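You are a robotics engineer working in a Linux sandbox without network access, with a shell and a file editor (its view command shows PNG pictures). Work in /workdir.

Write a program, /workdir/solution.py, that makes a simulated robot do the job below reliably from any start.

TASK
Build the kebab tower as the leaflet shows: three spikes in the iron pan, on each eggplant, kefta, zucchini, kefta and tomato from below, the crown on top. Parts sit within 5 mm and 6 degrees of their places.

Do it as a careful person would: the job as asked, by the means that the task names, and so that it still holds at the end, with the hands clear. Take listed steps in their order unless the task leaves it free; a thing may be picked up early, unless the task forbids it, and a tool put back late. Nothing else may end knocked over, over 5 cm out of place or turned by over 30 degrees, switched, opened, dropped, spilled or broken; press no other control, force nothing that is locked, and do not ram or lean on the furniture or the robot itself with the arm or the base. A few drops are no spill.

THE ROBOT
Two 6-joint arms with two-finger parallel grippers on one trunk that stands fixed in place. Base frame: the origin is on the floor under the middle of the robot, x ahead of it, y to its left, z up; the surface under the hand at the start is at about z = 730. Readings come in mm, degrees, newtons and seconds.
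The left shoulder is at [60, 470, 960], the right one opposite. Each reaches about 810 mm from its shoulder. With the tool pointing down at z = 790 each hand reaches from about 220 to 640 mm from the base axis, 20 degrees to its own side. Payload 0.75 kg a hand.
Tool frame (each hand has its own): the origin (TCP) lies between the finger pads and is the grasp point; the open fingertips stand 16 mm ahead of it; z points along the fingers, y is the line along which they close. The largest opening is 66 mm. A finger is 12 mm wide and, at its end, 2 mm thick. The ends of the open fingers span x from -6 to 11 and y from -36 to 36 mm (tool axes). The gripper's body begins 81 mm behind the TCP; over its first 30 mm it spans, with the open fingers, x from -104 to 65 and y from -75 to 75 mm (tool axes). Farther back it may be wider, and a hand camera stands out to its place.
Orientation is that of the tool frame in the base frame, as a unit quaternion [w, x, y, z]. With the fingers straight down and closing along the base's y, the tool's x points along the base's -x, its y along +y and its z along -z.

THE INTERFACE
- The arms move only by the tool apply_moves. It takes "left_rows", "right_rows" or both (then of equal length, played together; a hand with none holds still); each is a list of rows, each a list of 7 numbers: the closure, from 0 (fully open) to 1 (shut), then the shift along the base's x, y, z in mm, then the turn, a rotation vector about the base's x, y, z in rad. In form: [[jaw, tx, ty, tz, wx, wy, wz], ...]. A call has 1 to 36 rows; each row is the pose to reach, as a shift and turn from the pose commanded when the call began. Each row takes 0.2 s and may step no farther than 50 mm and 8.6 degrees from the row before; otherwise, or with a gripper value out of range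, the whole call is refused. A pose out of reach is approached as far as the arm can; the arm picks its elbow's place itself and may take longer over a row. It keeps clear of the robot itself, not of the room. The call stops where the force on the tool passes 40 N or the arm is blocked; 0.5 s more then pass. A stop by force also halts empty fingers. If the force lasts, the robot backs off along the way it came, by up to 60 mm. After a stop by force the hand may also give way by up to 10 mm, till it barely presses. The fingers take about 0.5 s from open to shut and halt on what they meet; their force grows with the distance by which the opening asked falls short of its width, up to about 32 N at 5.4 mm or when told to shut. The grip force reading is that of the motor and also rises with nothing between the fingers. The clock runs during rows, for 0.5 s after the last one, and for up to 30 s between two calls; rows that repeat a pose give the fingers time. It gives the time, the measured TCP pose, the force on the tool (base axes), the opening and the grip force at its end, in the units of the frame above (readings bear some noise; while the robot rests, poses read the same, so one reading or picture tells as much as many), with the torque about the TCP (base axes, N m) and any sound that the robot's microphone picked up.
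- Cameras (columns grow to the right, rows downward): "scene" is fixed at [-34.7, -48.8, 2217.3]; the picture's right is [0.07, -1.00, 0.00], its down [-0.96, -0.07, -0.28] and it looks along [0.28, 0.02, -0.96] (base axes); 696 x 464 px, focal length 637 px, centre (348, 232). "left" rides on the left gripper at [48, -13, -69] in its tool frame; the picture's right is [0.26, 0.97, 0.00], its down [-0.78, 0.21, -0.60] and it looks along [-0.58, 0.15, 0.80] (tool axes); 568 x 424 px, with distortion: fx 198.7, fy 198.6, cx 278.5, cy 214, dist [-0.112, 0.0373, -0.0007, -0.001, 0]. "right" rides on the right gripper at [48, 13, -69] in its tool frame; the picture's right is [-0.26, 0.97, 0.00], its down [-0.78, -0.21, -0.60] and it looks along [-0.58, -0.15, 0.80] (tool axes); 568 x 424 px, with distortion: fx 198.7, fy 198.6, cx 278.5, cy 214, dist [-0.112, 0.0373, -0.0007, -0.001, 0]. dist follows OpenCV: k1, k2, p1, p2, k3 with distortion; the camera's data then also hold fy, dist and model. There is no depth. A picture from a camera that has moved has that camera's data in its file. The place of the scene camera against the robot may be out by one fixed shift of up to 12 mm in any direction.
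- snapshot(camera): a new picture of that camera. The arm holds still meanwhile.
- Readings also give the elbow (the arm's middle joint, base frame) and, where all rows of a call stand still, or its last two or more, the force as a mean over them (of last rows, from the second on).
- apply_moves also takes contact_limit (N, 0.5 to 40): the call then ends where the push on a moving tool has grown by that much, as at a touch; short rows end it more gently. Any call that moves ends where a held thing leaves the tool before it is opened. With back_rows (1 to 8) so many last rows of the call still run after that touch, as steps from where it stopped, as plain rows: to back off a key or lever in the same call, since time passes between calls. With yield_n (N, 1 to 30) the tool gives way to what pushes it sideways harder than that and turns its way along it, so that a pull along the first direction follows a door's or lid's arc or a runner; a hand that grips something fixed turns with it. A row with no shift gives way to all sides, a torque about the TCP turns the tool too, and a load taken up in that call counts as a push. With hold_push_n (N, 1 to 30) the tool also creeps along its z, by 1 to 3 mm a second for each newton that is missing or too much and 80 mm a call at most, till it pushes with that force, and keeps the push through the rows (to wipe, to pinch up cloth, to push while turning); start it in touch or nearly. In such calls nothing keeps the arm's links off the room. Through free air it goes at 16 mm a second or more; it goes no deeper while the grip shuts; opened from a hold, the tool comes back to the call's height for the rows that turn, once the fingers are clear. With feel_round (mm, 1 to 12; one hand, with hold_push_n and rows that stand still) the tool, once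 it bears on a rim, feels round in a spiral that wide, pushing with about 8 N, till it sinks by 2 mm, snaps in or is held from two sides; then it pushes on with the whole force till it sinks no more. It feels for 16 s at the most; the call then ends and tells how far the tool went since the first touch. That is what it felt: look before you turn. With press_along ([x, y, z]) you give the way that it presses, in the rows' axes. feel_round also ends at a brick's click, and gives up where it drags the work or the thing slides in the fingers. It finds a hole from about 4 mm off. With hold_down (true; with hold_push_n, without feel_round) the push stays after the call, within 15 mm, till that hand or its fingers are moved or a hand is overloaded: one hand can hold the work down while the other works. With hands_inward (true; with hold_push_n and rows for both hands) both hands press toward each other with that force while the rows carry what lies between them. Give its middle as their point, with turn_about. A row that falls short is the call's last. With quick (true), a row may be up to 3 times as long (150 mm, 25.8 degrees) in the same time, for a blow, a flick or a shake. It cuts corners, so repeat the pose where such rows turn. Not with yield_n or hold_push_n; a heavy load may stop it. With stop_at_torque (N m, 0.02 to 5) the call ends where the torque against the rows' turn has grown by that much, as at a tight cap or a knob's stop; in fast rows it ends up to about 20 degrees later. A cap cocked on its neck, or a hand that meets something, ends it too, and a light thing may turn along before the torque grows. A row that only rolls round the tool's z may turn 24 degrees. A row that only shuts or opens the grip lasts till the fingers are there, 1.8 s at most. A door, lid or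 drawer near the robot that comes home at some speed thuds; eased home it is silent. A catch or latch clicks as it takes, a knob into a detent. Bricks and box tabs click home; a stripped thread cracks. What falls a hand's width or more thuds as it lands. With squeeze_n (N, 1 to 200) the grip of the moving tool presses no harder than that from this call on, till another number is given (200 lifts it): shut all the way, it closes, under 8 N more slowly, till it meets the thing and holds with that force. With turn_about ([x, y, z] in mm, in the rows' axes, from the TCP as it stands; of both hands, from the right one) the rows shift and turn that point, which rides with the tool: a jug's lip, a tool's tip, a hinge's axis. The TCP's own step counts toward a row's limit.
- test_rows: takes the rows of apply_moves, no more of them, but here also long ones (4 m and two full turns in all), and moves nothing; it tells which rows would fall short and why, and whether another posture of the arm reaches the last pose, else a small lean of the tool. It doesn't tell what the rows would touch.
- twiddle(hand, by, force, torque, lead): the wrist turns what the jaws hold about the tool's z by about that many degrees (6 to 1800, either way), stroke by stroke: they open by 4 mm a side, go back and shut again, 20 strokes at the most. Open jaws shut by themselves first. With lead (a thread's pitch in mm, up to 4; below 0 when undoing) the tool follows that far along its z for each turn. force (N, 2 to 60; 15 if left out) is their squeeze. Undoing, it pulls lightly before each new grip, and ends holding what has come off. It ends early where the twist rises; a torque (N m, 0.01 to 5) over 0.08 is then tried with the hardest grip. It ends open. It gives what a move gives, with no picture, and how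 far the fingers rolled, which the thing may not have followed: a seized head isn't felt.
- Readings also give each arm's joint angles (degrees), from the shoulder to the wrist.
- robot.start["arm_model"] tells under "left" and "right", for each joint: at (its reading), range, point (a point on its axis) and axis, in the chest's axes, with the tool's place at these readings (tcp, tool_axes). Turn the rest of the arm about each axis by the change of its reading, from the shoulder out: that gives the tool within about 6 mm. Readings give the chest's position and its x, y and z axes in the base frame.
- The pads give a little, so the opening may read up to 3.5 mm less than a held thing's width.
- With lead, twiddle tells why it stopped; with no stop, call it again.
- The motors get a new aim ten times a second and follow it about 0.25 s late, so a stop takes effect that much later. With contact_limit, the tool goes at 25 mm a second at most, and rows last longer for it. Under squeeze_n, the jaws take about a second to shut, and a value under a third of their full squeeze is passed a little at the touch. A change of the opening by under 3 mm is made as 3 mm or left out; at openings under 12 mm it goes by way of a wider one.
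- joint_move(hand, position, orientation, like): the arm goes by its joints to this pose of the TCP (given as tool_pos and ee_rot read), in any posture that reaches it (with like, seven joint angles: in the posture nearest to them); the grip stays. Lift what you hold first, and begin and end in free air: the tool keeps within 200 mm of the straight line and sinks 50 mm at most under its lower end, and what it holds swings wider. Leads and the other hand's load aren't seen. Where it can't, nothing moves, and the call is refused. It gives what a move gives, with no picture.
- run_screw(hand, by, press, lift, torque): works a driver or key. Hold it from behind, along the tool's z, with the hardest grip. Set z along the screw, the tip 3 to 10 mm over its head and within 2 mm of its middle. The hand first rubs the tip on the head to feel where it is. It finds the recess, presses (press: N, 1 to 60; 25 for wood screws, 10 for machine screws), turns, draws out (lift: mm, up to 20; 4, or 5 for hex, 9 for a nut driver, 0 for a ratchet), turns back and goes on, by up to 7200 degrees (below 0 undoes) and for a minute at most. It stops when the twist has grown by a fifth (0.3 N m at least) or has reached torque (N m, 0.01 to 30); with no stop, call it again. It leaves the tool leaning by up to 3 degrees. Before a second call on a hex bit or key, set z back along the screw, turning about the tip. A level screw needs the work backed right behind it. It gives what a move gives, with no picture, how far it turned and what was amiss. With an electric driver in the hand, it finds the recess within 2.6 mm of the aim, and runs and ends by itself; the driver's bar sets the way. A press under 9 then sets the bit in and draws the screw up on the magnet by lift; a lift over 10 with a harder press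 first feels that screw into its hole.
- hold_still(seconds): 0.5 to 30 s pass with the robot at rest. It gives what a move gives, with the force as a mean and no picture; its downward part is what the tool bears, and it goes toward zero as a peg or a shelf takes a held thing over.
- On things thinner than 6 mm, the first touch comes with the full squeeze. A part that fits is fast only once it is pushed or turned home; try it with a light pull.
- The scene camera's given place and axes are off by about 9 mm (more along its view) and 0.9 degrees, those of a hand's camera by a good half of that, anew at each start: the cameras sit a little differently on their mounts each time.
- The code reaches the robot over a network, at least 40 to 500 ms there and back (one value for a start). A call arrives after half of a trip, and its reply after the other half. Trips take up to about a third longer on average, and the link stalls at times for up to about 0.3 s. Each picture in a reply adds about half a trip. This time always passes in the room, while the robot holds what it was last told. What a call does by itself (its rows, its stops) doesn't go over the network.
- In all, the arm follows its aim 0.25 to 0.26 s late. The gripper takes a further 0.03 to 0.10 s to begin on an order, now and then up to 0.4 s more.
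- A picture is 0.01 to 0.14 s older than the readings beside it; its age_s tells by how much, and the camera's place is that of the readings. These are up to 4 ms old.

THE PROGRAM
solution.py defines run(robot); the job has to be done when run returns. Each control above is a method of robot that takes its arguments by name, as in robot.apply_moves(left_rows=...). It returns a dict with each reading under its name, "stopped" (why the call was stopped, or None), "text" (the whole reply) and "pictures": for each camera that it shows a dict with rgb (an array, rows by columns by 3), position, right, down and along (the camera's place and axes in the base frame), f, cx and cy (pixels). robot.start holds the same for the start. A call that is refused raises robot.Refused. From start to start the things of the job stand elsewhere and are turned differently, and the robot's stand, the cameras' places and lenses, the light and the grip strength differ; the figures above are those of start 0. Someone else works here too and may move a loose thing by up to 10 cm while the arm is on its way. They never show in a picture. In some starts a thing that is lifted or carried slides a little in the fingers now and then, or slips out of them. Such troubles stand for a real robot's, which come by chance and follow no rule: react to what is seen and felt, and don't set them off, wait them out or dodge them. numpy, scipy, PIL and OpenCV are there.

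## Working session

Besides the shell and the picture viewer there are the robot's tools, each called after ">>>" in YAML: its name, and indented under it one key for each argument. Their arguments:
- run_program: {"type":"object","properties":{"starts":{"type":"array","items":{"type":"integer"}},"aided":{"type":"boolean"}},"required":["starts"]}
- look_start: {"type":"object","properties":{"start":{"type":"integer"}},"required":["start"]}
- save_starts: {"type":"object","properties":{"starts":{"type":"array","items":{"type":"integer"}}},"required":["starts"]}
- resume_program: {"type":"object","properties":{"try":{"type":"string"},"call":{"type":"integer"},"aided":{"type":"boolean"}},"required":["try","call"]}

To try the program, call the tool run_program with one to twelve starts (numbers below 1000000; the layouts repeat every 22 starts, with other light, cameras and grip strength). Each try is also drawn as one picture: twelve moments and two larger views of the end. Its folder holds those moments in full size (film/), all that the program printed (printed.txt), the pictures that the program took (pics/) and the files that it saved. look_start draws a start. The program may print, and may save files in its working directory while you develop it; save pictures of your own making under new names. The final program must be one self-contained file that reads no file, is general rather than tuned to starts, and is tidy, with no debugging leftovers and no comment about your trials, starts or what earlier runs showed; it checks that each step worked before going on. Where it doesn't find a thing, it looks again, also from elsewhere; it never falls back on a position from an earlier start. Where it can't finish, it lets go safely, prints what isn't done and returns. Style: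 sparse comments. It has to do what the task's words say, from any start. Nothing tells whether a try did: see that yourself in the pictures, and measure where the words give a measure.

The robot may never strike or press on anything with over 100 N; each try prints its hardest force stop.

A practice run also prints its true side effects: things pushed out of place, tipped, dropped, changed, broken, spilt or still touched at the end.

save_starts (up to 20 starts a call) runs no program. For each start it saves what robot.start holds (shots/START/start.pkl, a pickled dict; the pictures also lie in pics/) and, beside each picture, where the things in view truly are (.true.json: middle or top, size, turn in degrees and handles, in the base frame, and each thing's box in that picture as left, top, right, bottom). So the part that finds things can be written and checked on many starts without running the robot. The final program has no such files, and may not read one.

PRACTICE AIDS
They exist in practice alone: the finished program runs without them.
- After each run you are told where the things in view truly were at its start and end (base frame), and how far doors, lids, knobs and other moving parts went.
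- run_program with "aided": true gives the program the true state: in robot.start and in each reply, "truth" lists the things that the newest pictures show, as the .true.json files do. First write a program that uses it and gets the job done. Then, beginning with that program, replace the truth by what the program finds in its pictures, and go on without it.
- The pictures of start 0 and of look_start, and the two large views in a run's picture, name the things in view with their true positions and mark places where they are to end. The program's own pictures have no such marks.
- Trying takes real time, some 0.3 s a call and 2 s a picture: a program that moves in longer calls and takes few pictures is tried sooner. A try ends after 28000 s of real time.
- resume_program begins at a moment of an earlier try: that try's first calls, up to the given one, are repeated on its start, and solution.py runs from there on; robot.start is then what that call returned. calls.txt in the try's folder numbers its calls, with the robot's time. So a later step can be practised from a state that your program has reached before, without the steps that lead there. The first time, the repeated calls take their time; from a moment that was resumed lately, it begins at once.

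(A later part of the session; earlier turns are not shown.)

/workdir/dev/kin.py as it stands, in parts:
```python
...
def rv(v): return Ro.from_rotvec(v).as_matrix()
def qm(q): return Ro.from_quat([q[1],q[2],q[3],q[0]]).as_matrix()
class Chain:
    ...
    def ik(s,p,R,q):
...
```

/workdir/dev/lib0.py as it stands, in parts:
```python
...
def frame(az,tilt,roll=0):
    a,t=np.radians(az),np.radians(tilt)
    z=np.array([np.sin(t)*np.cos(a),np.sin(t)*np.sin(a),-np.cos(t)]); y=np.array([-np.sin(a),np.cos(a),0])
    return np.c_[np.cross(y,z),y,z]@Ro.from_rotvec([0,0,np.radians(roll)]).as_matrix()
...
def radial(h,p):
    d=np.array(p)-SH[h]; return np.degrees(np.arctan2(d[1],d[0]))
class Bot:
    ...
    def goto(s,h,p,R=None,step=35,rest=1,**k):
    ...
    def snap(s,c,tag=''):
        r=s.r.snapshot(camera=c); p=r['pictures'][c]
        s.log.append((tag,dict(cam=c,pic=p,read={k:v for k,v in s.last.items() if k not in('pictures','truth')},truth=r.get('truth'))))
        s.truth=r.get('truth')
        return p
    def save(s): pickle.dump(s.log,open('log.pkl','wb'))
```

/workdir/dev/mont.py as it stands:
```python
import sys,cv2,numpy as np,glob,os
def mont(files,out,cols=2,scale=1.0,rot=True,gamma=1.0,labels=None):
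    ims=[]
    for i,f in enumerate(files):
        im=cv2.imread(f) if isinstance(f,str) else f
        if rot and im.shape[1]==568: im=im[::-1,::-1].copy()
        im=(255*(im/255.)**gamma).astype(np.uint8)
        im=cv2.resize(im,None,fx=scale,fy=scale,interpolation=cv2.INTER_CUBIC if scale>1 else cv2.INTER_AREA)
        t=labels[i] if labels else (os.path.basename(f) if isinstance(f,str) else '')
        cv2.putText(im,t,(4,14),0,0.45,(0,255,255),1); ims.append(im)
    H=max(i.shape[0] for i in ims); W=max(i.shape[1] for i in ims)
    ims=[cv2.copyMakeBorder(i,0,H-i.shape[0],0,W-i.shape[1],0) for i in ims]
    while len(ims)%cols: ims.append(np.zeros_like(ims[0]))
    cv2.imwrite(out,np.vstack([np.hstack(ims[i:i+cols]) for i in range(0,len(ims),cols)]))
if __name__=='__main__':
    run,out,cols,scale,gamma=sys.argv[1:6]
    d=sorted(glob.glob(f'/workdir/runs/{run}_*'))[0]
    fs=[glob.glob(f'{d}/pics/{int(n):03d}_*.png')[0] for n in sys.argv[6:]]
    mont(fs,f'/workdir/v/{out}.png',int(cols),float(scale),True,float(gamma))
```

```bash
cd /workdir; R=$(ls -d runs/* | tail -1); head -60 $R/printed.txt; ls $R/pics/*.png | tr '\n' ' '
```

```text
right goto [ 300 -400 1000] err [0.2 2.6 4.7] [ 0.9  0.5 -0.2] F [5.3, 1.0, 1.2] q [16.1, -19.3, 0.0, 120.5, 0.9, 78.9, 1.0]
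left goto [430 100 980] err [-1.1 -1.   3.1] [-0.2  0.1 -0.4] F [-0.2, -0.9, 3.6] q [44.5, 10.2, 0.0, 102.1, 3.7, 25.8, -4.8]
left jm [500.  10. 925.] err [ -3.    4.5 -11.2] [1.  0.9 0.1] q [46.2, 34.9, 0.0, 75.9, 0.1, 28.5, -0.1] 7.1 None
left shift [0. 0. 3.] got [ 0.   0.1 -0.6] at [497.   14.6 913.2] F [-4.4, 4.9, -1.0] w 65.9
left shift [0. 0. 3.] got [-0.3  0.2  0.4] at [496.7  14.8 913.6] F [-5.2, 4.1, -1.8] w 65.9
left shift [0. 0. 3.] got [ 0.4 -0.4  1.9] at [497.1  14.4 915.5] F [-4.0, 4.9, -2.6] w 65.9
left shift [0. 0. 3.] got [ 0.5 -0.6  1.8] at [497.6  13.8 917.3] F [-2.6, 4.3, -2.2] w 65.9
left shift [0. 0. 3.] got [-0.1  0.3  1.1] at [497.5  14.1 918.4] F [-2.3, 3.5, -2.5] w 65.9
left shift [-0. -0. -3.] got [ 0.4 -0.3  0.5] at [497.9  13.8 918.9] F [0.5, 0.4, 0.3] w 65.9
left shift [-0. -0. -3.] got [ 0.7 -0.8  1.1] at [498.6  13.  920. ] F [1.0, -1.7, 1.4] w 65.9
left shift [-0. -0. -3.] got [ 0.8 -0.8  0.8] at [499.4  12.2 920.8] F [1.6, -1.5, 1.2] w 65.9
left shift [-0. -0. -3.] got [ 0.4 -0.4  0.1] at [499.8  11.8 920.9] F [1.4, -2.0, 2.9] w 65.9
left shift [-0. -0. -3.] got [ 0.1 -0.2 -0.6] at [499.9  11.6 920.3] F [1.2, -1.2, 2.9] w 65.9
left shift [-0. -0. -3.] got [-0.5  0.4 -3.4] at [499.4  12.  916.9] F [0.8, -1.4, 2.6] w 65.9
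left shift [-0. -0. -3.] got [ 0.6 -0.3 -4. ] at [500.   11.7 912.9] F [0.0, -0.9, 3.1] w 65.9
left shift [-0. -0. -3.] got [-0.4  0.  -2.5] at [499.6  11.7 910.4] F [1.5, -1.6, 2.8] w 65.9
left shift [-0. -0. -3.] got [ 0.   0.2 -2.9] at [499.6  11.9 907.5] F [0.4, -1.3, 2.7] w 65.9
left shift [0. 0. 3.] got [-0.3  0.2 -0.5] at [499.3  12.1 907. ] F [-0.6, 0.6, 1.3] w 65.9
left shift [0. 0. 3.] got [-1.2  1.1 -1.5] at [498.1  13.2 905.5] F [-4.2, 4.5, -1.1] w 65.9
left shift [0. 0. 3.] got [-0.4  0.4 -0.5] at [497.7  13.6 905. ] F [-2.0, 1.5, -1.0] w 65.9
left shift [0. 0. 3.] got [-0.8  0.6 -0.6] at [496.9  14.2 904.4] F [-2.9, 2.7, -1.3] w 65.9
left shift [ 2.1 -2.2  0. ] got [ 2.1 -1.9  4.3] at [499.   12.3 908.7] F [-5.7, 5.4, -0.9] w 65.9
left shift [ 2.1 -2.2  0. ] got [ 2.7 -3.1  4.3] at [501.7   9.2 913. ] F [-7.0, 6.8, -0.1] w 65.9
left shift [ 2.1 -2.2  0. ] got [ 2.3 -2.5  0.5] at [504.    6.7 913.5] F [-7.3, 6.8, -0.4] w 65.9
left shift [ 2.1 -2.2  0. ] got [ 2.  -1.6  0.3] at [506.    5.1 913.8] F [-6.6, 7.4, -0.7] w 65.9
left shift [ 2.1 -2.2  0. ] got [ 2.4 -2.6 -0.4] at [508.4   2.5 913.4] F [-6.5, 8.6, 0.0] w 65.9
left shift [-2.1  2.2 -0. ] got [-0.6  0.4 -1.5] at [507.8   2.9 911.9] F [4.6, -4.0, 1.6] w 65.9
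left shift [-2.1  2.2 -0. ] got [-2.4  2.2 -6.2] at [505.4   5.1 905.7] F [6.2, -5.5, -0.3] w 65.9
left shift [-2.1  2.2 -0. ] got [-2.1  2.4 -6.3] at [503.3   7.5 899.4] F [8.1, -8.1, -1.5] w 65.9
left shift [-2.1  2.2 -0. ] got [-2.5  2.6 -0.8] at [500.8  10.1 898.6] F [8.6, -8.1, -1.6] w 65.9
left shift [-2.1  2.2 -0. ] got [-2.4  2.5  1.5] at [498.4  12.6 900.1] F [7.4, -7.8, -1.3] w 65.9
left shift [-2.1  2.2 -0. ] got [-2.2  2.5 -0.6] at [496.2  15.1 899.5] F [7.8, -8.8, -2.4] w 65.9
left shift [-2.1  2.2 -0. ] got [-2.2  1.9  0.8] at [494.   17.  900.3] F [7.9, -8.4, -2.4] w 65.9
left shift [-2.1  2.2 -0. ] got [-1.5  1.8  0.1] at [492.5  18.8 900.4] F [7.8, -8.3, -1.3] w 65.9
left shift [-2.1  2.2 -0. ] got [-1.8  1.8 -0.3] at [490.7  20.6 900.1] F [6.7, -7.3, -1.0] w 65.9
left shift [ 2.1 -2.2  0. ] got [0.  0.  0.3] at [490.7  20.6 900.4] F [-0.7, 0.5, -2.8] w 65.9
left shift [ 2.1 -2.2  0. ] got [ 1.8 -2.   5.3] at [492.5  18.6 905.7] F [-3.3, 4.6, -1.8] w 65.9
left shift [ 2.1 -2.2  0. ] got [ 2.3 -2.5  6.1] at [494.8  16.1 911.8] F [-6.0, 5.7, -0.3] w 65.9
left shift [ 2.1 -2.2  0. ] got [ 2.2 -2.4  2. ] at [497.   13.7 913.8] F [-6.7, 6.5, -1.1] w 65.9
left shift [2.2 2.1 0. ] got [1.4 0.9 0.5] at [498.4  14.6 914.3] F [-4.8, 3.8, 0.5] w 65.9
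left shift [2.2 2.1 0. ] got [2. 2. 0.] at [500.4  16.6 914.3] F [-6.9, 6.1, -0.9] w 65.9
left shift [2.2 2.1 0. ] got [2.3 1.7 0. ] at [502.7  18.3 914.3] F [-5.2, 5.2, 0.3] w 65.9
left shift [2.2 2.1 0. ] got [2.1 1.8 0.2] at [504.8  20.1 914.5] F [-6.2, 4.9, 0.1] w 65.9
left shift [2.2 2.1 0. ] got [3.3 3.4 0. ] at [508.1  23.5 914.5] F [-5.7, 4.5, -0.6] w 65.9
left shift [-2.2 -2.1 -0. ] got [-0.6 -1.1 -0.3] at [507.5  22.4 914.2] F [-5.2, 5.0, 0.0] w 65.9
left shift [-2.2 -2.1 -0. ] got [-2.6 -2.4  0. ] at [504.9  20.  914.2] F [-4.6, 6.2, 0.9] w 65.9
left shift [-2.2 -2.1 -0. ] got [-2.  -2.3 -0.3] at [502.9  17.7 913.9] F [-3.9, 5.0, 1.3] w 65.9
left shift [-2.2 -2.1 -0. ] got [-2.5 -2.4 -0.4] at [500.4  15.3 913.5] F [-1.7, 2.5, 0.6] w 65.9
left shift [-2.2 -2.1 -0. ] got [-1.3 -1.4  0.1] at [499.1  13.9 913.6] F [-1.5, 1.5, 0.9] w 65.9
left shift [-2.2 -2.1 -0. ] got [-2.6 -2.7 -0.2] at [496.5  11.2 913.4] F [-3.3, 3.6, 0.8] w 65.9
left shift [-2.2 -2.1 -0. ] got [-2.7 -2.6  0.4] at [493.8   8.6 913.8] F [-3.0, 3.3, 0.7] w 65.9
left shift [-2.2 -2.1 -0. ] got [-1.7 -1.5 -0.3] at [492.1   7.1 913.5] F [-2.9, 2.9, 0.1] w 65.9
left shift [-2.2 -2.1 -0. ] got [-2.6 -2.6  0.1] at [489.5   4.5 913.6] F [-3.5, 4.4, 0.3] w 65.9
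left shift [2.2 2.1 0. ] got [ 0.9  0.6 -0.2] at [490.4   5.1 913.4] F [-1.6, 0.7, -0.4] w 65.9
left shift [2.2 2.1 0. ] got [1.6 1.9 0.1] at [492.    7.  913.5] F [-0.6, 1.3, -0.5] w 65.9
left shift [2.2 2.1 0. ] got [ 2.9  2.5 -0.1] at [494.9   9.5 913.4] F [-3.0, 2.9, 0.8] w 65.9
left shift [2.2 2.1 0. ] got [2.1 2.1 0.1] at [497.   11.6 913.5] F [-0.4, 0.8, 1.1] w 65.9
[497.   11.6 913.2]
left goto [400. 200. 950.] err [ 1.7 -1.1 -1.7] [ 0.2  0.3 -0.1] F [7.5, -4.7, -1.0] q [38.4, 17.8, 0.0, 87.5, 0.0, 75.2, -0.1]
left goto [400. 200. 950.] err [ 1.5  0.2 -0.1] [ 0.8 -0.1 -0.2] F [7.2, -5.3, 0.4] q [38.6, 17.6, 0.0, 87.6, -0.6, 75.4, 30.1]
runs/005_start0/pics/000_left.png runs/005_start0/pics/000_right.png runs/005_start0/pics/000_scene.png runs/005_start0/pics/072_left.png runs/005_start0/pics/074_left.png runs/005_start0/pics/077_left.png runs/005_start0/pics/079_left.png runs/005_start0/pics/082_left.png runs/005_start0/pics/084_left.png runs/005_start0/pics/086_left.png runs/005_start0/pics/088_left.png runs/005_start0/pics/091_left.png runs/005_start0/pics/093_left.png runs/005_start0/pics/095_left.png runs/005_start0/pics/098_left.png runs/005_start0/pics/100_left.png runs/005_start0/pics/102_left.png runs/005_start0/pics/105_left.png runs/005_start0/pics/107_left.png runs/005_start0/pics/110_left.png runs/005_start0/pics/112_left.png runs/005_start0/pics/114_left.png runs/005_start0/pics/117_left.png runs/005_start0/pics/119_left.png runs/005_start0/pics/121_left.png runs/005_start0/pics/123_left.png 
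```

```bash
cd /workdir; python3 - <<'EOF'
import sys; sys.path.insert(0,'dev')
from kin import *
import pickle,json,cv2
np.set_printoptions(precision=2,suppress=True,linewidth=200)
L=pickle.load(open('runs/005_start0/log.pkl','rb'))
st=L[0][1]; c=Chain(st['arm_model']['left'])
fr=[x for t,x in L if t=='friction'][0]
k=[0,1,3,4,5,6]
for h,cp,R,r in fr[:36]:
    q=np.array(r[h+'_joint angles'])[k]
    qm_=c.ik(np.array(r[h+'_tool_pos']),qm(r[h+'_ee_rot']),q); qc=c.ik(cp,R,q)
    print(qc[[0,1,2,4]],(qm_-qc)[[0,1,2,4]],np.array(r[h+'_tool_pos'])-cp, qm_-q)
for t,x in L:
    if isinstance(x,dict) and 'cam' in x:
        p=x['pic'];r=x['read'];Rt=qm(r['left_ee_rot']);Rc=np.array([p['right'],p['down'],p['along']]).T
        print(Rt.T@(p['position']-r['left_tool_pos']),(Rt.T@Rc).ravel(),p['age_s'])
EOF
python3 dev/mont.py 005 a 4 0.65 0.8 72 74 77 79 82 84 86 88 91 93 95 98 100 102 105 107 110 112 114 117 119 121 123
```

```text
[46.27 34.52 74.33 29.19] [-0.11  0.52  1.36 -0.36] [ -3.    4.6 -14.8] [-0.04  0.04 -0.01  0.12  0.04 -0.05]
[46.27 34.32 74.08 29.64] [-0.09  0.73  1.4  -0.32] [ -3.3   4.8 -17.4] [-0.02 -0.06 -0.02  0.03  0.02  0.08]
[46.27 34.12 73.83 30.1 ] [-0.12  0.94  1.19 -0.21] [ -2.9   4.4 -18.5] [-0.05 -0.04 -0.08  0.22  0.09 -0.2 ]
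[46.27 33.93 73.56 30.55] [-0.08  1.17  0.99 -0.2 ] [ -2.4   3.8 -19.7] [-0.    0.1  -0.04 -0.03  0.05  0.03]
[46.27 33.74 73.3  31.01] [-0.06  1.32  0.99 -0.09] [ -2.5   4.1 -21.6] [ 0.01  0.06 -0.02 -0.07  0.02  0.09]
[46.27 33.93 73.56 30.55] [-0.08  1.11  0.77  0.1 ] [ -2.1   3.8 -18.1] [-0.01  0.04  0.04 -0.03 -0.05  0.05]
[46.27 34.12 73.83 30.1 ] [-0.07  0.91  0.47  0.23] [ -1.4   3.  -14. ] [ 0.    0.03 -0.   -0.07  0.02  0.03]
[46.27 34.32 74.08 29.64] [-0.13  0.75  0.15  0.35] [ -0.6   2.2 -10.2] [-0.06  0.07 -0.07  0.3   0.1  -0.37]
[46.27 34.52 74.33 29.19] [-0.07  0.53  0.08  0.3 ] [-0.2  1.8 -7.1] [-0.    0.05  0.01 -0.07  0.09  0.01]
[46.27 34.72 74.57 28.75] [-0.12  0.29  0.16  0.13] [-0.1  1.6 -4.7] [-0.04  0.02  0.03  0.25 -0.02 -0.31]
[46.27 34.93 74.81 28.3 ] [-0.11  0.2   0.4  -0.02] [-0.6  2.  -5.1] [-0.03 -0.06  0.01  0.24 -0.02 -0.29]
[46.27 35.15 75.03 27.86] [-0.07  0.43  0.18  0.04] [ 0.   1.7 -6.1] [ 0.   -0.03  0.01 -0.13 -0.09  0.16]
[46.27 35.37 75.26 27.42] [-0.04  0.34  0.23  0.08] [-0.4  1.7 -5.6] [ 0.03  0.01 -0.02 -0.18  0.    0.23]
[46.27 35.59 75.47 26.99] [-0.05  0.31  0.26  0.07] [-0.4  1.9 -5.5] [ 0.02 -0.    0.03 -0.16 -0.04  0.21]
[46.27 35.37 75.26 27.42] [-0.08  0.54  0.51 -0.29] [-0.7  2.1 -9. ] [-0.01 -0.09  0.07  0.04 -0.07 -0.08]
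[46.27 35.15 75.03 27.86] [-0.07  0.78  0.68 -0.04] [ -1.9   3.2 -13.5] [-0.   -0.07  0.02  0.08  0.02 -0.11]
[46.27 34.93 74.81 28.3 ] [-0.05  0.97  0.99 -0.39] [ -2.3   3.6 -17. ] [ 0.02 -0.09  0.1  -0.08 -0.19  0.02]
[46.27 34.72 74.57 28.75] [-0.06  1.22  1.04 -0.17] [ -3.1   4.2 -20.6] [ 0.01 -0.06 -0.09  0.1   0.08 -0.13]
[46.27 35.32 73.51 29.21] [-0.02  0.73  1.2  -0.17] [ -3.07   4.47 -16.3 ] [ 0.05  0.05 -0.19 -0.25  0.14  0.31]
[46.27 35.93 72.43 29.69] [-0.02  0.46  0.98 -0.13] [ -2.45   3.54 -12.  ] [ 0.05 -0.01 -0.09 -0.15  0.05  0.3 ]
[46.27 36.54 71.33 30.17] [-0.    0.45  0.97 -0.23] [ -2.22   3.2  -11.5 ] [ 0.07 -0.01  0.   -0.22 -0.06  0.32]
[46.27 37.16 70.22 30.67] [-0.04  0.32  1.13 -0.27] [ -2.29   3.77 -11.2 ] [ 0.03 -0.02  0.05 -0.17 -0.1   0.25]
[46.27 37.79 69.08 31.17] [-0.07  0.49  0.84 -0.04] [ -1.97   3.34 -11.6 ] [ 0.01  0.08 -0.08  0.02  0.03 -0.12]
[46.27 37.16 70.22 30.67] [-0.06  1.13 -0.08  0.37] [ -0.49   1.57 -13.1 ] [ 0.01 -0.01 -0.06  0.06  0.14 -0.09]
[46.27 36.54 71.33 30.17] [-0.03  1.73 -0.14  0.37] [ -0.82   1.6  -19.3 ] [ 0.04  0.07 -0.11  0.01  0.04 -0.09]
[46.27 35.93 72.43 29.69] [-0.05  2.3  -0.05  0.09] [ -0.85   1.84 -25.6 ] [ 0.02  0.03  0.07  0.06 -0.13 -0.1 ]
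[46.27 35.32 73.51 29.21] [-0.06  2.3   0.08  0.09] [ -1.27   2.27 -26.4 ] [ 0.01  0.02 -0.02  0.13 -0.09 -0.11]
[46.27 34.72 74.57 28.75] [-0.05  2.06  0.3  -0.02] [ -1.6   2.6 -24.9] [ 0.02 -0.02  0.07  0.06 -0.17 -0.1 ]
[46.27 34.13 75.62 28.29] [-0.07  2.05  0.45 -0.17] [ -1.73   2.93 -25.5 ] [ 0.   -0.01  0.07  0.08 -0.18 -0.13]
[46.27 33.55 76.65 27.84] [0.02 2.04 0.3  0.06] [ -1.85   2.66 -24.7 ] [ 0.1  -0.11  0.05 -0.26 -0.    0.34]
[46.27 32.97 77.67 27.4 ] [0.01 2.17 0.07 0.16] [ -1.28   2.3  -24.6 ] [ 0.08 -0.06  0.04 -0.24 -0.04  0.31]
[46.27 32.4  78.67 26.97] [ 0.01  2.29 -0.05  0.16] [ -1.01   1.93 -24.9 ] [ 0.08 -0.01 -0.08 -0.26 -0.06  0.33]
[46.27 32.97 77.67 27.4 ] [ 0.01  1.69  0.93 -0.23] [ -3.08   4.1  -24.6 ] [ 0.08  0.07 -0.1  -0.26 -0.02  0.33]
[46.27 33.55 76.65 27.84] [-0.03  1.06  1.16 -0.25] [ -3.35   4.26 -19.3 ] [ 0.04  0.01  0.01  0.11 -0.11 -0.09]
[46.27 34.13 75.62 28.29] [-0.03  0.48  1.18 -0.22] [ -3.13   3.93 -13.2 ] [ 0.04  0.01 -0.01  0.02 -0.03 -0.03]
[46.27 34.72 74.57 28.75] [ 0.02  0.28  1.23 -0.33] [ -3.    3.7 -11.2] [ 0.09  0.   -0.   -0.27 -0.08  0.29]
[ 47.87 -14.13 -68.9 ] [ 0.26 -0.78 -0.58  0.97  0.21  0.15 -0.   -0.6   0.8 ] 0.093
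[ 48.4  -13.84 -68.85] [ 0.26 -0.78 -0.58  0.97  0.2   0.15 -0.   -0.6   0.8 ] 0.113
[ 47.39 -14.1  -68.73] [ 0.26 -0.78 -0.58  0.97  0.21  0.15  0.   -0.6   0.8 ] 0.113
[ 47.05 -13.48 -68.65] [ 0.26 -0.77 -0.58  0.97  0.21  0.15  0.   -0.6   0.8 ] 0.122
[ 47.65 -14.09 -69.14] [ 0.26 -0.78 -0.58  0.97  0.21  0.15 -0.   -0.59  0.8 ] 0.109
[ 48.38 -14.01 -69.26] [ 0.26 -0.78 -0.57  0.97  0.21  0.15  0.   -0.59  0.8 ] 0.097
[ 47.94 -13.81 -68.97] [ 0.25 -0.78 -0.58  0.97  0.2   0.15  0.   -0.6   0.8 ] 0.106
[ 47.9  -13.84 -69.11] [ 0.25 -0.78 -0.58  0.97  0.2   0.15 -0.   -0.6   0.8 ] 0.114
[ 48.09 -13.81 -68.7 ] [ 0.25 -0.78 -0.58  0.97  0.21  0.15  0.   -0.6   0.8 ] 0.123
[ 48.91 -13.65 -68.95] [ 0.25 -0.78 -0.58  0.97  0.2   0.15 -0.   -0.6   0.8 ] 0.099
[ 47.83 -13.58 -68.81] [ 0.26 -0.78 -0.58  0.97  0.21  0.15  0.   -0.59  0.8 ] 0.119
[ 47.93 -13.99 -68.6 ] [ 0.25 -0.78 -0.58  0.97  0.2   0.15 -0.   -0.6   0.8 ] 0.117
[ 47.31 -13.76 -68.65] [ 0.25 -0.78 -0.58  0.97  0.2   0.15  0.   -0.6   0.8 ] 0.093
[ 47.95 -13.8  -69.12] [ 0.26 -0.78 -0.58  0.97  0.21  0.15 -0.   -0.6   0.8 ] 0.093
[ 48.7  -13.5  -69.01] [ 0.26 -0.78 -0.58  0.97  0.21  0.15  0.   -0.59  0.8 ] 0.103
[ 47.14 -13.45 -68.46] [ 0.26 -0.78 -0.58  0.97  0.21  0.15  0.   -0.6   0.8 ] 0.104
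[ 47.9  -13.87 -68.81] [ 0.25 -0.78 -0.58  0.97  0.2   0.15  0.   -0.6   0.8 ] 0.123
[ 48.45 -13.74 -68.96] [ 0.25 -0.78 -0.58  0.97  0.2   0.15 -0.   -0.6   0.8 ] 0.109
[ 48.79 -13.61 -69.65] [ 0.25 -0.78 -0.58  0.97  0.21  0.15  0.   -0.6   0.8 ] 0.118
[ 48.82 -13.4  -69.8 ] [ 0.26 -0.78 -0.58  0.97  0.21  0.15  0.   -0.6   0.8 ] 0.104
[ 48.66 -13.76 -69.67] [ 0.25 -0.78 -0.58  0.97  0.21  0.15  0.   -0.59  0.8 ] 0.122
[ 48.66 -14.18 -69.51] [ 0.25 -0.78 -0.58  0.97  0.2   0.15  0.   -0.6   0.8 ] 0.097
[ 48.27 -14.32 -69.35] [ 0.26 -0.78 -0.58  0.97  0.21  0.15  0.   -0.6   0.8 ] 0.115
```

View /workdir/v/a.png

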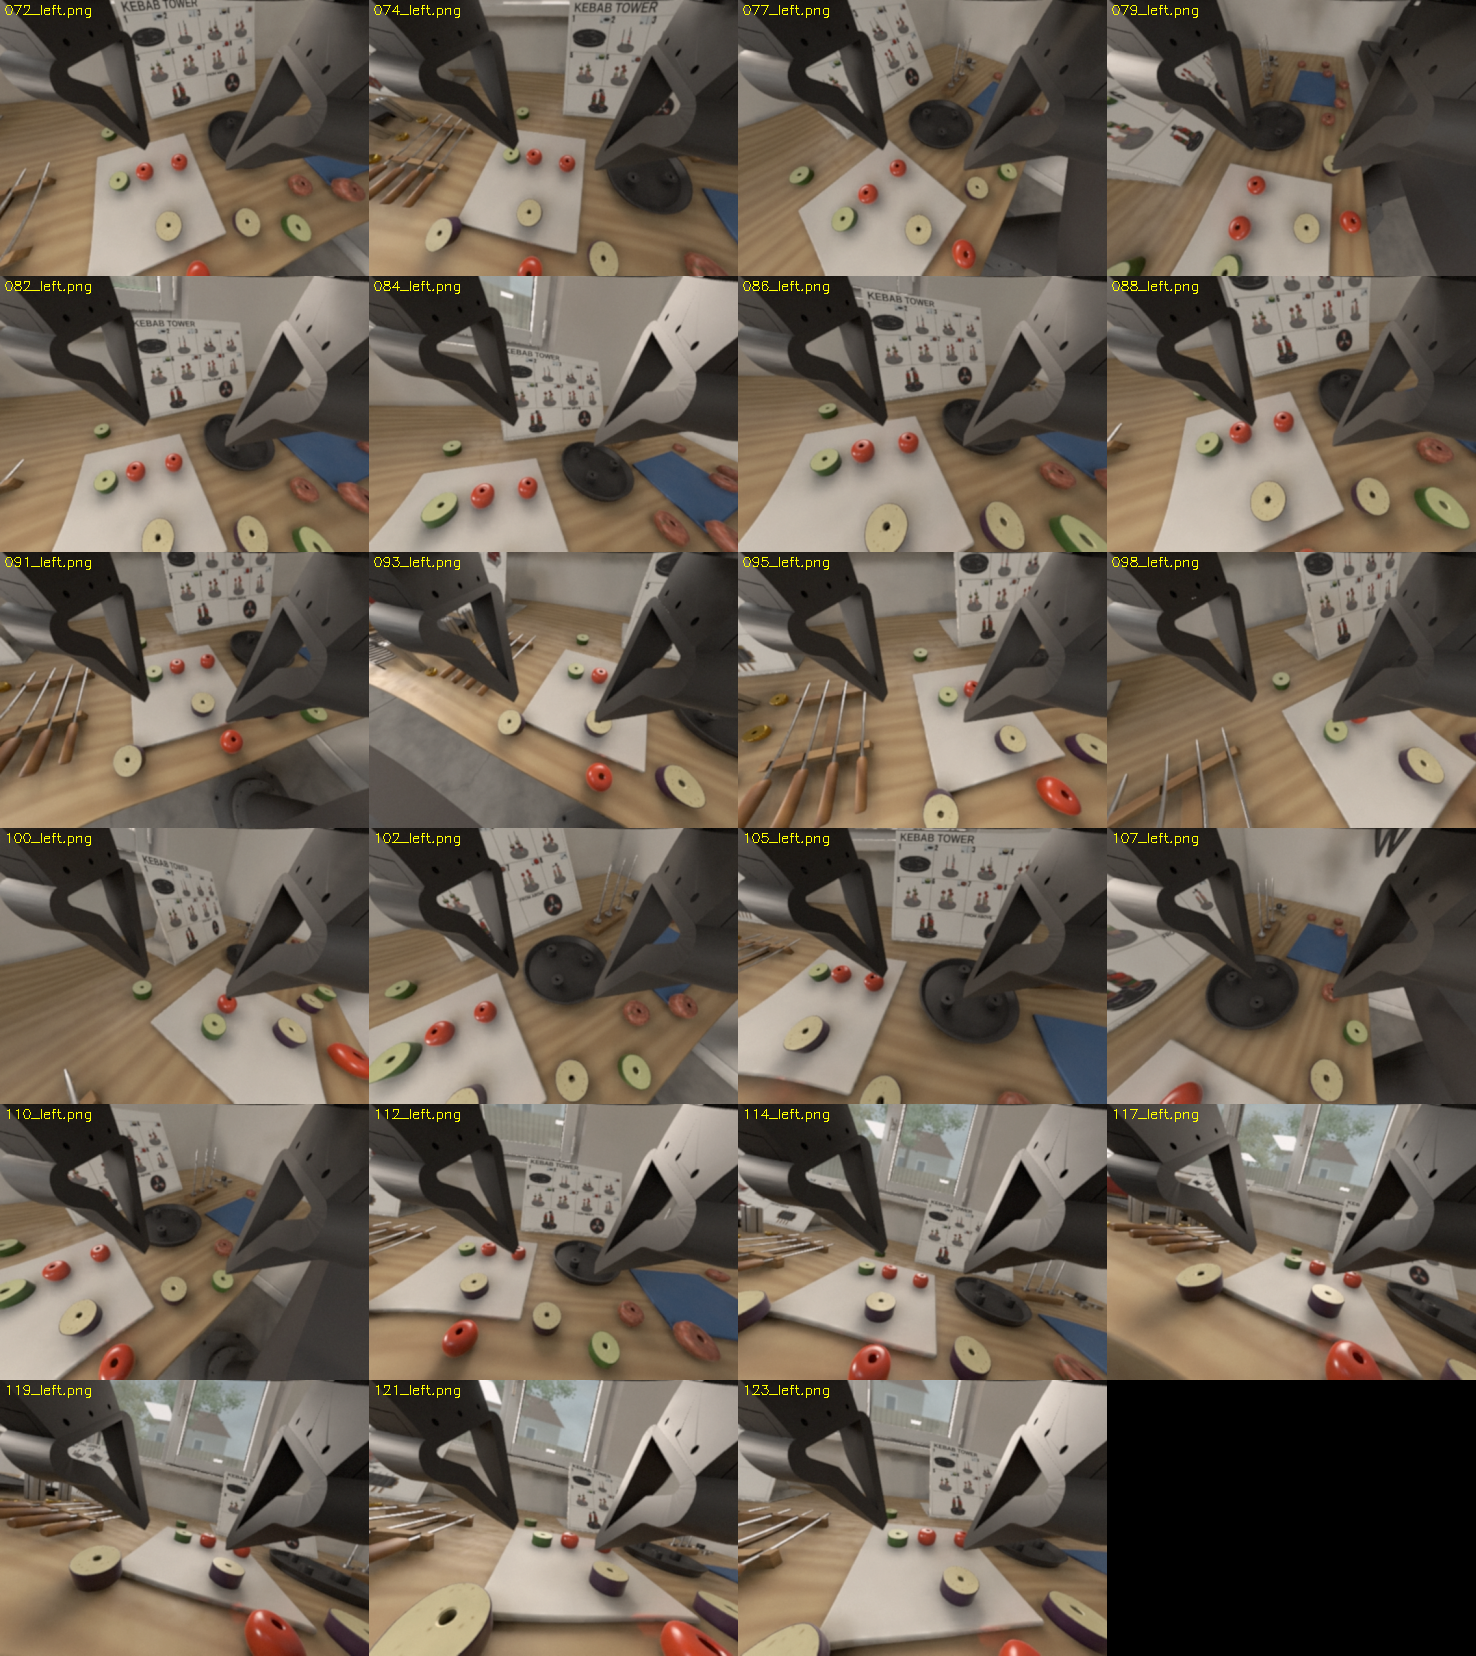

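```bash
cd /workdir; cat > dev/cam.py <<'EOF'
import numpy as np, cv2
from kin import *
class Cam:
    def __init__(s,p):
        s.rgb=p['rgb']; s.R=Ro.from_matrix(np.array([p['right'],p['down'],p['along']],float).T).as_matrix(); s.C=np.array(p['position'],float)
        s.f=np.array([p['f'],p.get('fy',p['f'])]); s.c=np.array([p['cx'],p['cy']]); s.d=np.array(p.get('dist',np.zeros(5)),float)
        s.K=np.array([[s.f[0],0,s.c[0]],[0,s.f[1],s.c[1]],[0,0,1]])
    def pc(s,Y):
        z=np.maximum(Y[...,2],1e-3); x=Y[...,0]/z; y=Y[...,1]/z; r=x*x+y*y; k1,k2,p1,p2,k3=s.d
        g=1+r*(k1+r*(k2+r*k3))
        return np.stack([x*g+2*p1*x*y+p2*(r+2*x*x),y*g+p1*(r+2*y*y)+2*p2*x*y],-1)*s.f+s.c
    def proj(s,X,R=None,C=None):
        return s.pc((np.asarray(X)-(s.C if C is None else C))@(s.R if R is None else R))
    def rays(s,U):
        n=cv2.undistortPointsIter(np.asarray(U,float).reshape(-1,1,2),s.K,s.d,None,None,(3,50,1e-9))[:,0]
        d=np.c_[n,np.ones(len(n))]; return d/np.linalg.norm(d,axis=1)[:,None]
EOF
cat > dev/pnp.py <<'EOF'
import sys; sys.path.insert(0,'dev')
from cam import *
import pickle,json
from scipy.optimize import least_squares
from scipy import ndimage as ni
np.set_printoptions(precision=2,suppress=True,linewidth=200)
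L=pickle.load(open('runs/005_start0/log.pkl','rb'))
T={}
for t,x in L:
    if isinstance(x,dict) and x.get('truth'):
        for th in x['truth']: T[(th['name'],tuple(th['centre']))]=th
X=np.array([np.array(th['centre'])+[0,0,th['size'][2]/2-(1.5 if 'kefta' in th['name'] or 'tomato' in th['name'] else 0)] for th in T.values() if th['size'][0]>30 and th['size'][0]<50 and th['tilt']==0]); print(X)
out=[]
for t,x in L:
    if not(isinstance(x,dict) and 'cam' in x): continue
    c=Cam(x['pic']); g=np.log(c.rgb.astype(float).max(2)+12); r=x['read']
    best=np.max([ni.gaussian_filter(g,s*1.8)-ni.gaussian_filter(g,s) for s in (1,1.6,2.5,4)],0)
    pk=(best==ni.maximum_filter(best,9))&(best>0.12); v,u=np.nonzero(pk); U=np.c_[u,v].astype(float)
    for i,(a,b) in enumerate(zip(u,v)):
        if 0<a<567 and 0<b<423:
            U[i]+=[.5*(best[b,a-1]-best[b,a+1])/(best[b,a-1]+best[b,a+1]-2*best[b,a]),.5*(best[b-1,a]-best[b+1,a])/(best[b-1,a]+best[b+1,a]-2*best[b,a])]
    tcp=np.array(r['left_tool_pos'])
    m=np.ones(g.shape,bool); m[v,u]=False; D=ni.distance_transform_edt(m)
    def sc(R,C):
        P=c.proj(X,R,C); ok=(P[:,0]>0)&(P[:,0]<567)&(P[:,1]>0)&(P[:,1]<423); P=P[ok].astype(int)
        return np.exp(-D[P[:,1],P[:,0]]**2/50).sum()
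    C0=c.C+qm(r['left_ee_rot'])@np.array([0,-12,-2])
    G=np.radians(np.arange(-7,7.1,1.4))
    w=max(((a,b,d) for a in G for b in G for d in G),key=lambda w:sc(rv(w)@c.R,tcp+rv(w)@(C0-tcp)))
    x0=np.r_[w,tcp+rv(w)@(C0-tcp)-c.C]
    for th in (12,8,4,2.5):
        P=c.proj(X,rv(x0[:3])@c.R,c.C+x0[3:]); d=np.linalg.norm(P[:,None]-U[None],axis=2); j=d.argmin(1); ok=d.min(1)<th
        if ok.sum()<4: break
        s=least_squares(lambda x:(c.proj(X[ok],rv(x[:3])@c.R,c.C+x[3:])-U[j[ok]]).ravel(),x0,loss='soft_l1',x_scale=[.01]*3+[1]*3); x0=s.x
    else:
        Rt=qm(r['left_ee_rot']); Rn=rv(x0[:3])@Rt; Cn=c.C+x0[3:]
        print(ok.sum(),round(np.std(s.fun),2),'rot',np.degrees(x0[:3]),'tool',Rt.T@np.degrees(x0[:3]),'cam in true tool',Rn.T@(Cn-tcp),r['left_joint angles'])
        out.append((r,c,rv(x0[:3])@c.R,Cn,X[ok],U[j[ok]]))
        continue
    print('fail')
pickle.dump(out,open('dev/pnp.pkl','wb'))
EOF
python3 dev/pnp.py
```

```text
[[ 320.   110.   752. ]
 [ 365.   247.   760. ]
 [ 352.  -449.   752.5]
 [ 333.   -47.   752.5]
 [ 479.   328.   758. ]
 [ 635.   355.   750. ]
 [ 278.    25.   750. ]
 [ 269.  -271.   752.5]
 [ 473.  -423.   752.5]
 [ 342.  -338.   760.5]]
6 0.15 rot [0.13 0.03 3.76] tool [-0.06  0.11 -3.76] cam in true tool [ 49.56 -15.52 -78.52] [38.4, 17.8, 0.0, 87.5, 0.0, 75.2, -0.1]
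4 0.1 rot [ 0.22 -0.03  3.79] tool [-0.22  0.06 -3.79] cam in true tool [ 50.14 -15.85 -78.83] [38.6, 17.6, 0.0, 87.6, -0.6, 75.4, 30.1]
5 0.09 rot [-0.27  0.1   3.76] tool [ 0.19 -0.32 -3.75] cam in true tool [ 51.33 -14.78 -77.89] [37.9, 17.3, 0.0, 87.9, 1.5, 75.7, -30.5]
fail
6 0.7 rot [-0.63  1.1   3.53] tool [ 0.27  0.58 -3.69] cam in true tool [ 47.35 -14.8  -78.33] [39.2, 8.9, 0.0, 101.4, -2.3, 55.5, 1.6]
fail
4 0.48 rot [8.17 6.54 3.63] tool [-3.19 10.22 -2.84] cam in true tool [ 26.7  -26.09 -76.56] [38.6, 12.5, 0.0, 110.2, -0.3, 41.6, 0.1]
fail
fail
fail
fail
fail
4 0.32 rot [-6.36  1.28  3.8 ] tool [ 1.98 -5.53 -4.68] cam in true tool [ 43.51 -19.64 -65.36] [0.9, 19.5, 0.0, 98.5, 22.4, 57.0, -79.6]
5 0.44 rot [-0.16  0.04  3.75] tool [ 0.16 -0.   -3.75] cam in true tool [ 50.41 -15.47 -77.77] [49.3, 35.4, 0.0, 67.0, -1.5, 78.1, -0.2]
4 0.41 rot [10.4   5.92  2.68] tool [-9.73  7.4  -0.89] cam in true tool [ 41.74 -36.95 -36.04] [51.6, 33.3, 0.0, 74.5, -8.2, 66.7, 46.2]
4 0.5 rot [-3.53  3.86  5.1 ] tool [ 2.93 -3.65 -5.61] cam in true tool [ 62.16  -8.92 -65.63] [45.8, 30.7, 0.0, 75.3, 9.6, 68.0, -46.1]
fail
5 0.66 rot [1.28 3.6  4.3 ] tool [-1.93  3.88 -3.78] cam in true tool [ 38.29 -22.6  -73.62] [67.2, 8.9, 0.0, 114.2, -29.0, 43.9, 67.8]
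4 0.82 rot [-3.7  -2.51  3.31] tool [-0.09 -3.14 -4.59] cam in true tool [ 55.3  -17.56 -78.14] [71.5, 1.9, 0.0, 140.0, -74.7, 39.7, 122.2]
fail
fail
fail
fail
```

```bash
cd /workdir; python3 - <<'EOF'
import re
s=open('dev/pnp.py').read()
s=s.replace("out=[]\n","""X=np.vstack([X,[481,270,767]]); out=[]
EXTRA=[]
""")
s=s.replace("C0=c.C+qm(r['left_ee_rot'])@np.array([0,-12,-2])","Rt=qm(r['left_ee_rot']); E=Rt@rv(np.radians([0,0,-3.76]))@Rt.T; C0=tcp+Rt@np.array([50,-15.5,-78])")
s=s.replace("G=np.radians(np.arange(-7,7.1,1.4))","G=np.radians(np.arange(-2,2.1,1))")
s=s.replace("w=max(((a,b,d) for a in G for b in G for d in G),","w=max((Ro.from_matrix(rv((a,b,d))@E).as_rotvec() for a in G for b in G for d in G),")
s=s.replace("for th in (12,8,4,2.5):","xi=x0.copy()\n    for th in (7,5,4,2.5):")
s=s.replace("ok.sum()<4","ok.sum()<3")
s=s.replace("lambda x:(c.proj(X[ok],rv(x[:3])@c.R,c.C+x[3:])-U[j[ok]]).ravel()","lambda x:np.r_[(c.proj(X[ok],rv(x[:3])@c.R,c.C+x[3:])-U[j[ok]]).ravel(),(x-xi)*[10,10,10,.1,.1,.1]]")
open('dev/pnp.py','w').write(s)
EOF
python3 dev/pnp.py | tail -23
```

```text
7 0.19 rot [ 0.02 -0.06  3.79] tool [-0.03 -0.03 -3.79] cam in true tool [ 50.12 -15.45 -78.25] [38.4, 17.8, 0.0, 87.5, 0.0, 75.2, -0.1]
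5 0.17 rot [ 0.29 -0.06  3.79] tool [-0.3   0.03 -3.79] cam in true tool [ 50.35 -16.2  -78.33] [38.6, 17.6, 0.0, 87.6, -0.6, 75.4, 30.1]
6 0.14 rot [-0.08  0.16  3.77] tool [ 0.18 -0.13 -3.77] cam in true tool [ 50.6  -15.06 -77.76] [37.9, 17.3, 0.0, 87.9, 1.5, 75.7, -30.5]
5 0.87 rot [-1.88 -2.28  4.3 ] tool [-2.57 -1.6  -4.25] cam in true tool [ 55.4  -23.54 -78.21] [37.9, 17.2, 0.0, 87.9, 1.0, 75.3, -60.7]
7 0.58 rot [-0.86  0.88  3.53] tool [ 0.31  0.26 -3.72] cam in true tool [ 48.56 -14.67 -78.17] [39.2, 8.9, 0.0, 101.4, -2.3, 55.5, 1.6]
4 0.16 rot [-1.66  0.95  3.15] tool [ 0.05 -0.29 -3.67] cam in true tool [ 50.5  -16.14 -76.83] [38.8, 1.2, 0.0, 115.2, -0.4, 33.6, 0.6]
6 0.47 rot [-1.05  0.83  3.28] tool [ 0.4   0.   -3.52] cam in true tool [ 50.04 -15.25 -77.76] [38.6, 12.5, 0.0, 110.2, -0.3, 41.6, 0.1]
6 0.25 rot [0.2  0.87 3.66] tool [ 0.38  0.8  -3.66] cam in true tool [ 48.47 -14.7  -77.61] [38.5, 22.1, 0.0, 95.0, 0.1, 63.1, 0.1]
4 0.54 rot [-1.91 -1.04  4.88] tool [ 0.99 -1.95 -4.88] cam in true tool [ 52.61 -14.44 -73.02] [35.4, -2.6, 0.0, 125.4, -0.1, 57.7, 0.0]
4 0.26 rot [ 1.04 -0.23  4.42] tool [-1.04 -0.28 -4.41] cam in true tool [ 53.08 -19.68 -79.15] [35.3, -3.3, 0.0, 126.3, -0.8, 57.1, 40.7]
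5 0.09 rot [0.1  0.07 3.67] tool [-0.06  0.06 -3.67] cam in true tool [ 50.2  -14.45 -78.34] [11.6, 5.1, 0.0, 115.5, 0.9, 59.6, -20.5]
3 0.05 rot [0.13 0.34 3.62] tool [ 0.17  0.27 -3.62] cam in true tool [ 49.8  -14.24 -78.  ] [8.6, 22.7, 0.0, 90.3, 0.5, 67.5, -40.9]
5 0.54 rot [-1.87  1.5   2.72] tool [ 1.02 -1.24 -3.25] cam in true tool [ 53.38 -12.29 -75.31] [0.9, 19.5, 0.0, 98.5, 22.4, 57.0, -79.6]
6 0.37 rot [-0.04  0.06  3.76] tool [ 0.09  0.1  -3.76] cam in true tool [ 50.08 -15.87 -77.36] [49.3, 35.4, 0.0, 67.0, -1.5, 78.1, -0.2]
4 0.22 rot [-0.06  0.01  3.86] tool [-0.57  0.11 -3.81] cam in true tool [ 50.15 -15.23 -73.88] [51.6, 33.3, 0.0, 74.5, -8.2, 66.7, 46.2]
4 0.6 rot [2.91 0.25 2.79] tool [-0.35  2.81 -2.88] cam in true tool [ 40.76 -16.65 -81.73] [45.8, 30.7, 0.0, 75.3, 9.6, 68.0, -46.1]
6 0.25 rot [-0.63  0.57  3.7 ] tool [ 0.2  -0.21 -3.79] cam in true tool [ 49.66 -15.43 -77.32] [57.7, 11.6, 0.0, 107.5, -0.4, 51.5, -0.1]
6 0.27 rot [-1.45  0.97  3.52] tool [-0.01  0.53 -3.89] cam in true tool [ 47.34 -16.21 -77.7 ] [67.2, 8.9, 0.0, 114.2, -29.0, 43.9, 67.8]
4 0.38 rot [-2.81  0.7   2.42] tool [ 0.34  0.18 -3.75] cam in true tool [ 47.26 -16.73 -77.57] [71.5, 1.9, 0.0, 140.0, -74.7, 39.7, 122.2]
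fail
3 0.72 rot [-1.85  6.98  1.31] tool [ 0.92  6.7  -2.84] cam in true tool [ 34.12 -16.28 -76.45] [59.5, 5.3, 0.0, 161.2, -114.6, 38.6, 162.9]
3 0.07 rot [-2.99  0.6   2.15] tool [ 0.6  -0.53 -3.65] cam in true tool [ 48.01 -15.46 -76.88] [30.8, 4.6, 0.0, 162.5, -166.9, 32.0, 173.4]
4 0.19 rot [-1.65  0.78  2.87] tool [-0.09  0.1  -3.4 ] cam in true tool [ 47.12 -15.37 -77.28] [33.4, -2.5, 0.0, 149.8, -98.6, 6.2, 104.8]
```

```bash
cd /workdir; cat > solution.py <<'EOF'
import sys; sys.path.insert(0,'/workdir/dev')
from lib0 import *
def run(robot):
    b=Bot(robot)
    try:
        b.goto('left',[330,380,1000],frame(-18,0))
        for h,sg in (('right',-1),('left',1)):
            for (x,y,z,da,t) in [(380,380,950,0,0),(380,380,950,-50,0),(340,200,950,50,0),(340,200,950,0,0),(340,200,950,-50,0),(340,200,950,0,25),(330,130,880,0,10),(370,100,950,0,40),(330,200,880,30,35),(330,200,880,0,10),(330,380,1000,0,0)]:
                p=np.array([x,y*sg,z],float); b.goto(h,p,frame(radial(h,p)+da*sg,t)); b.snap(h,'cal')
        b.goto('right',[290,-130,985],frame(58,45))
        b.goto('left',[410,70,900],frame(-49,0))
        for a in (0,30,60,90,120,150,90,0,-30,-60,-90,-120,-150):
            b.goto('left',[410,70,900],frame(-49+a,0)); b.snap('right','hand')
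    finally: b.save()
EOF
```

```text
(no output)
```

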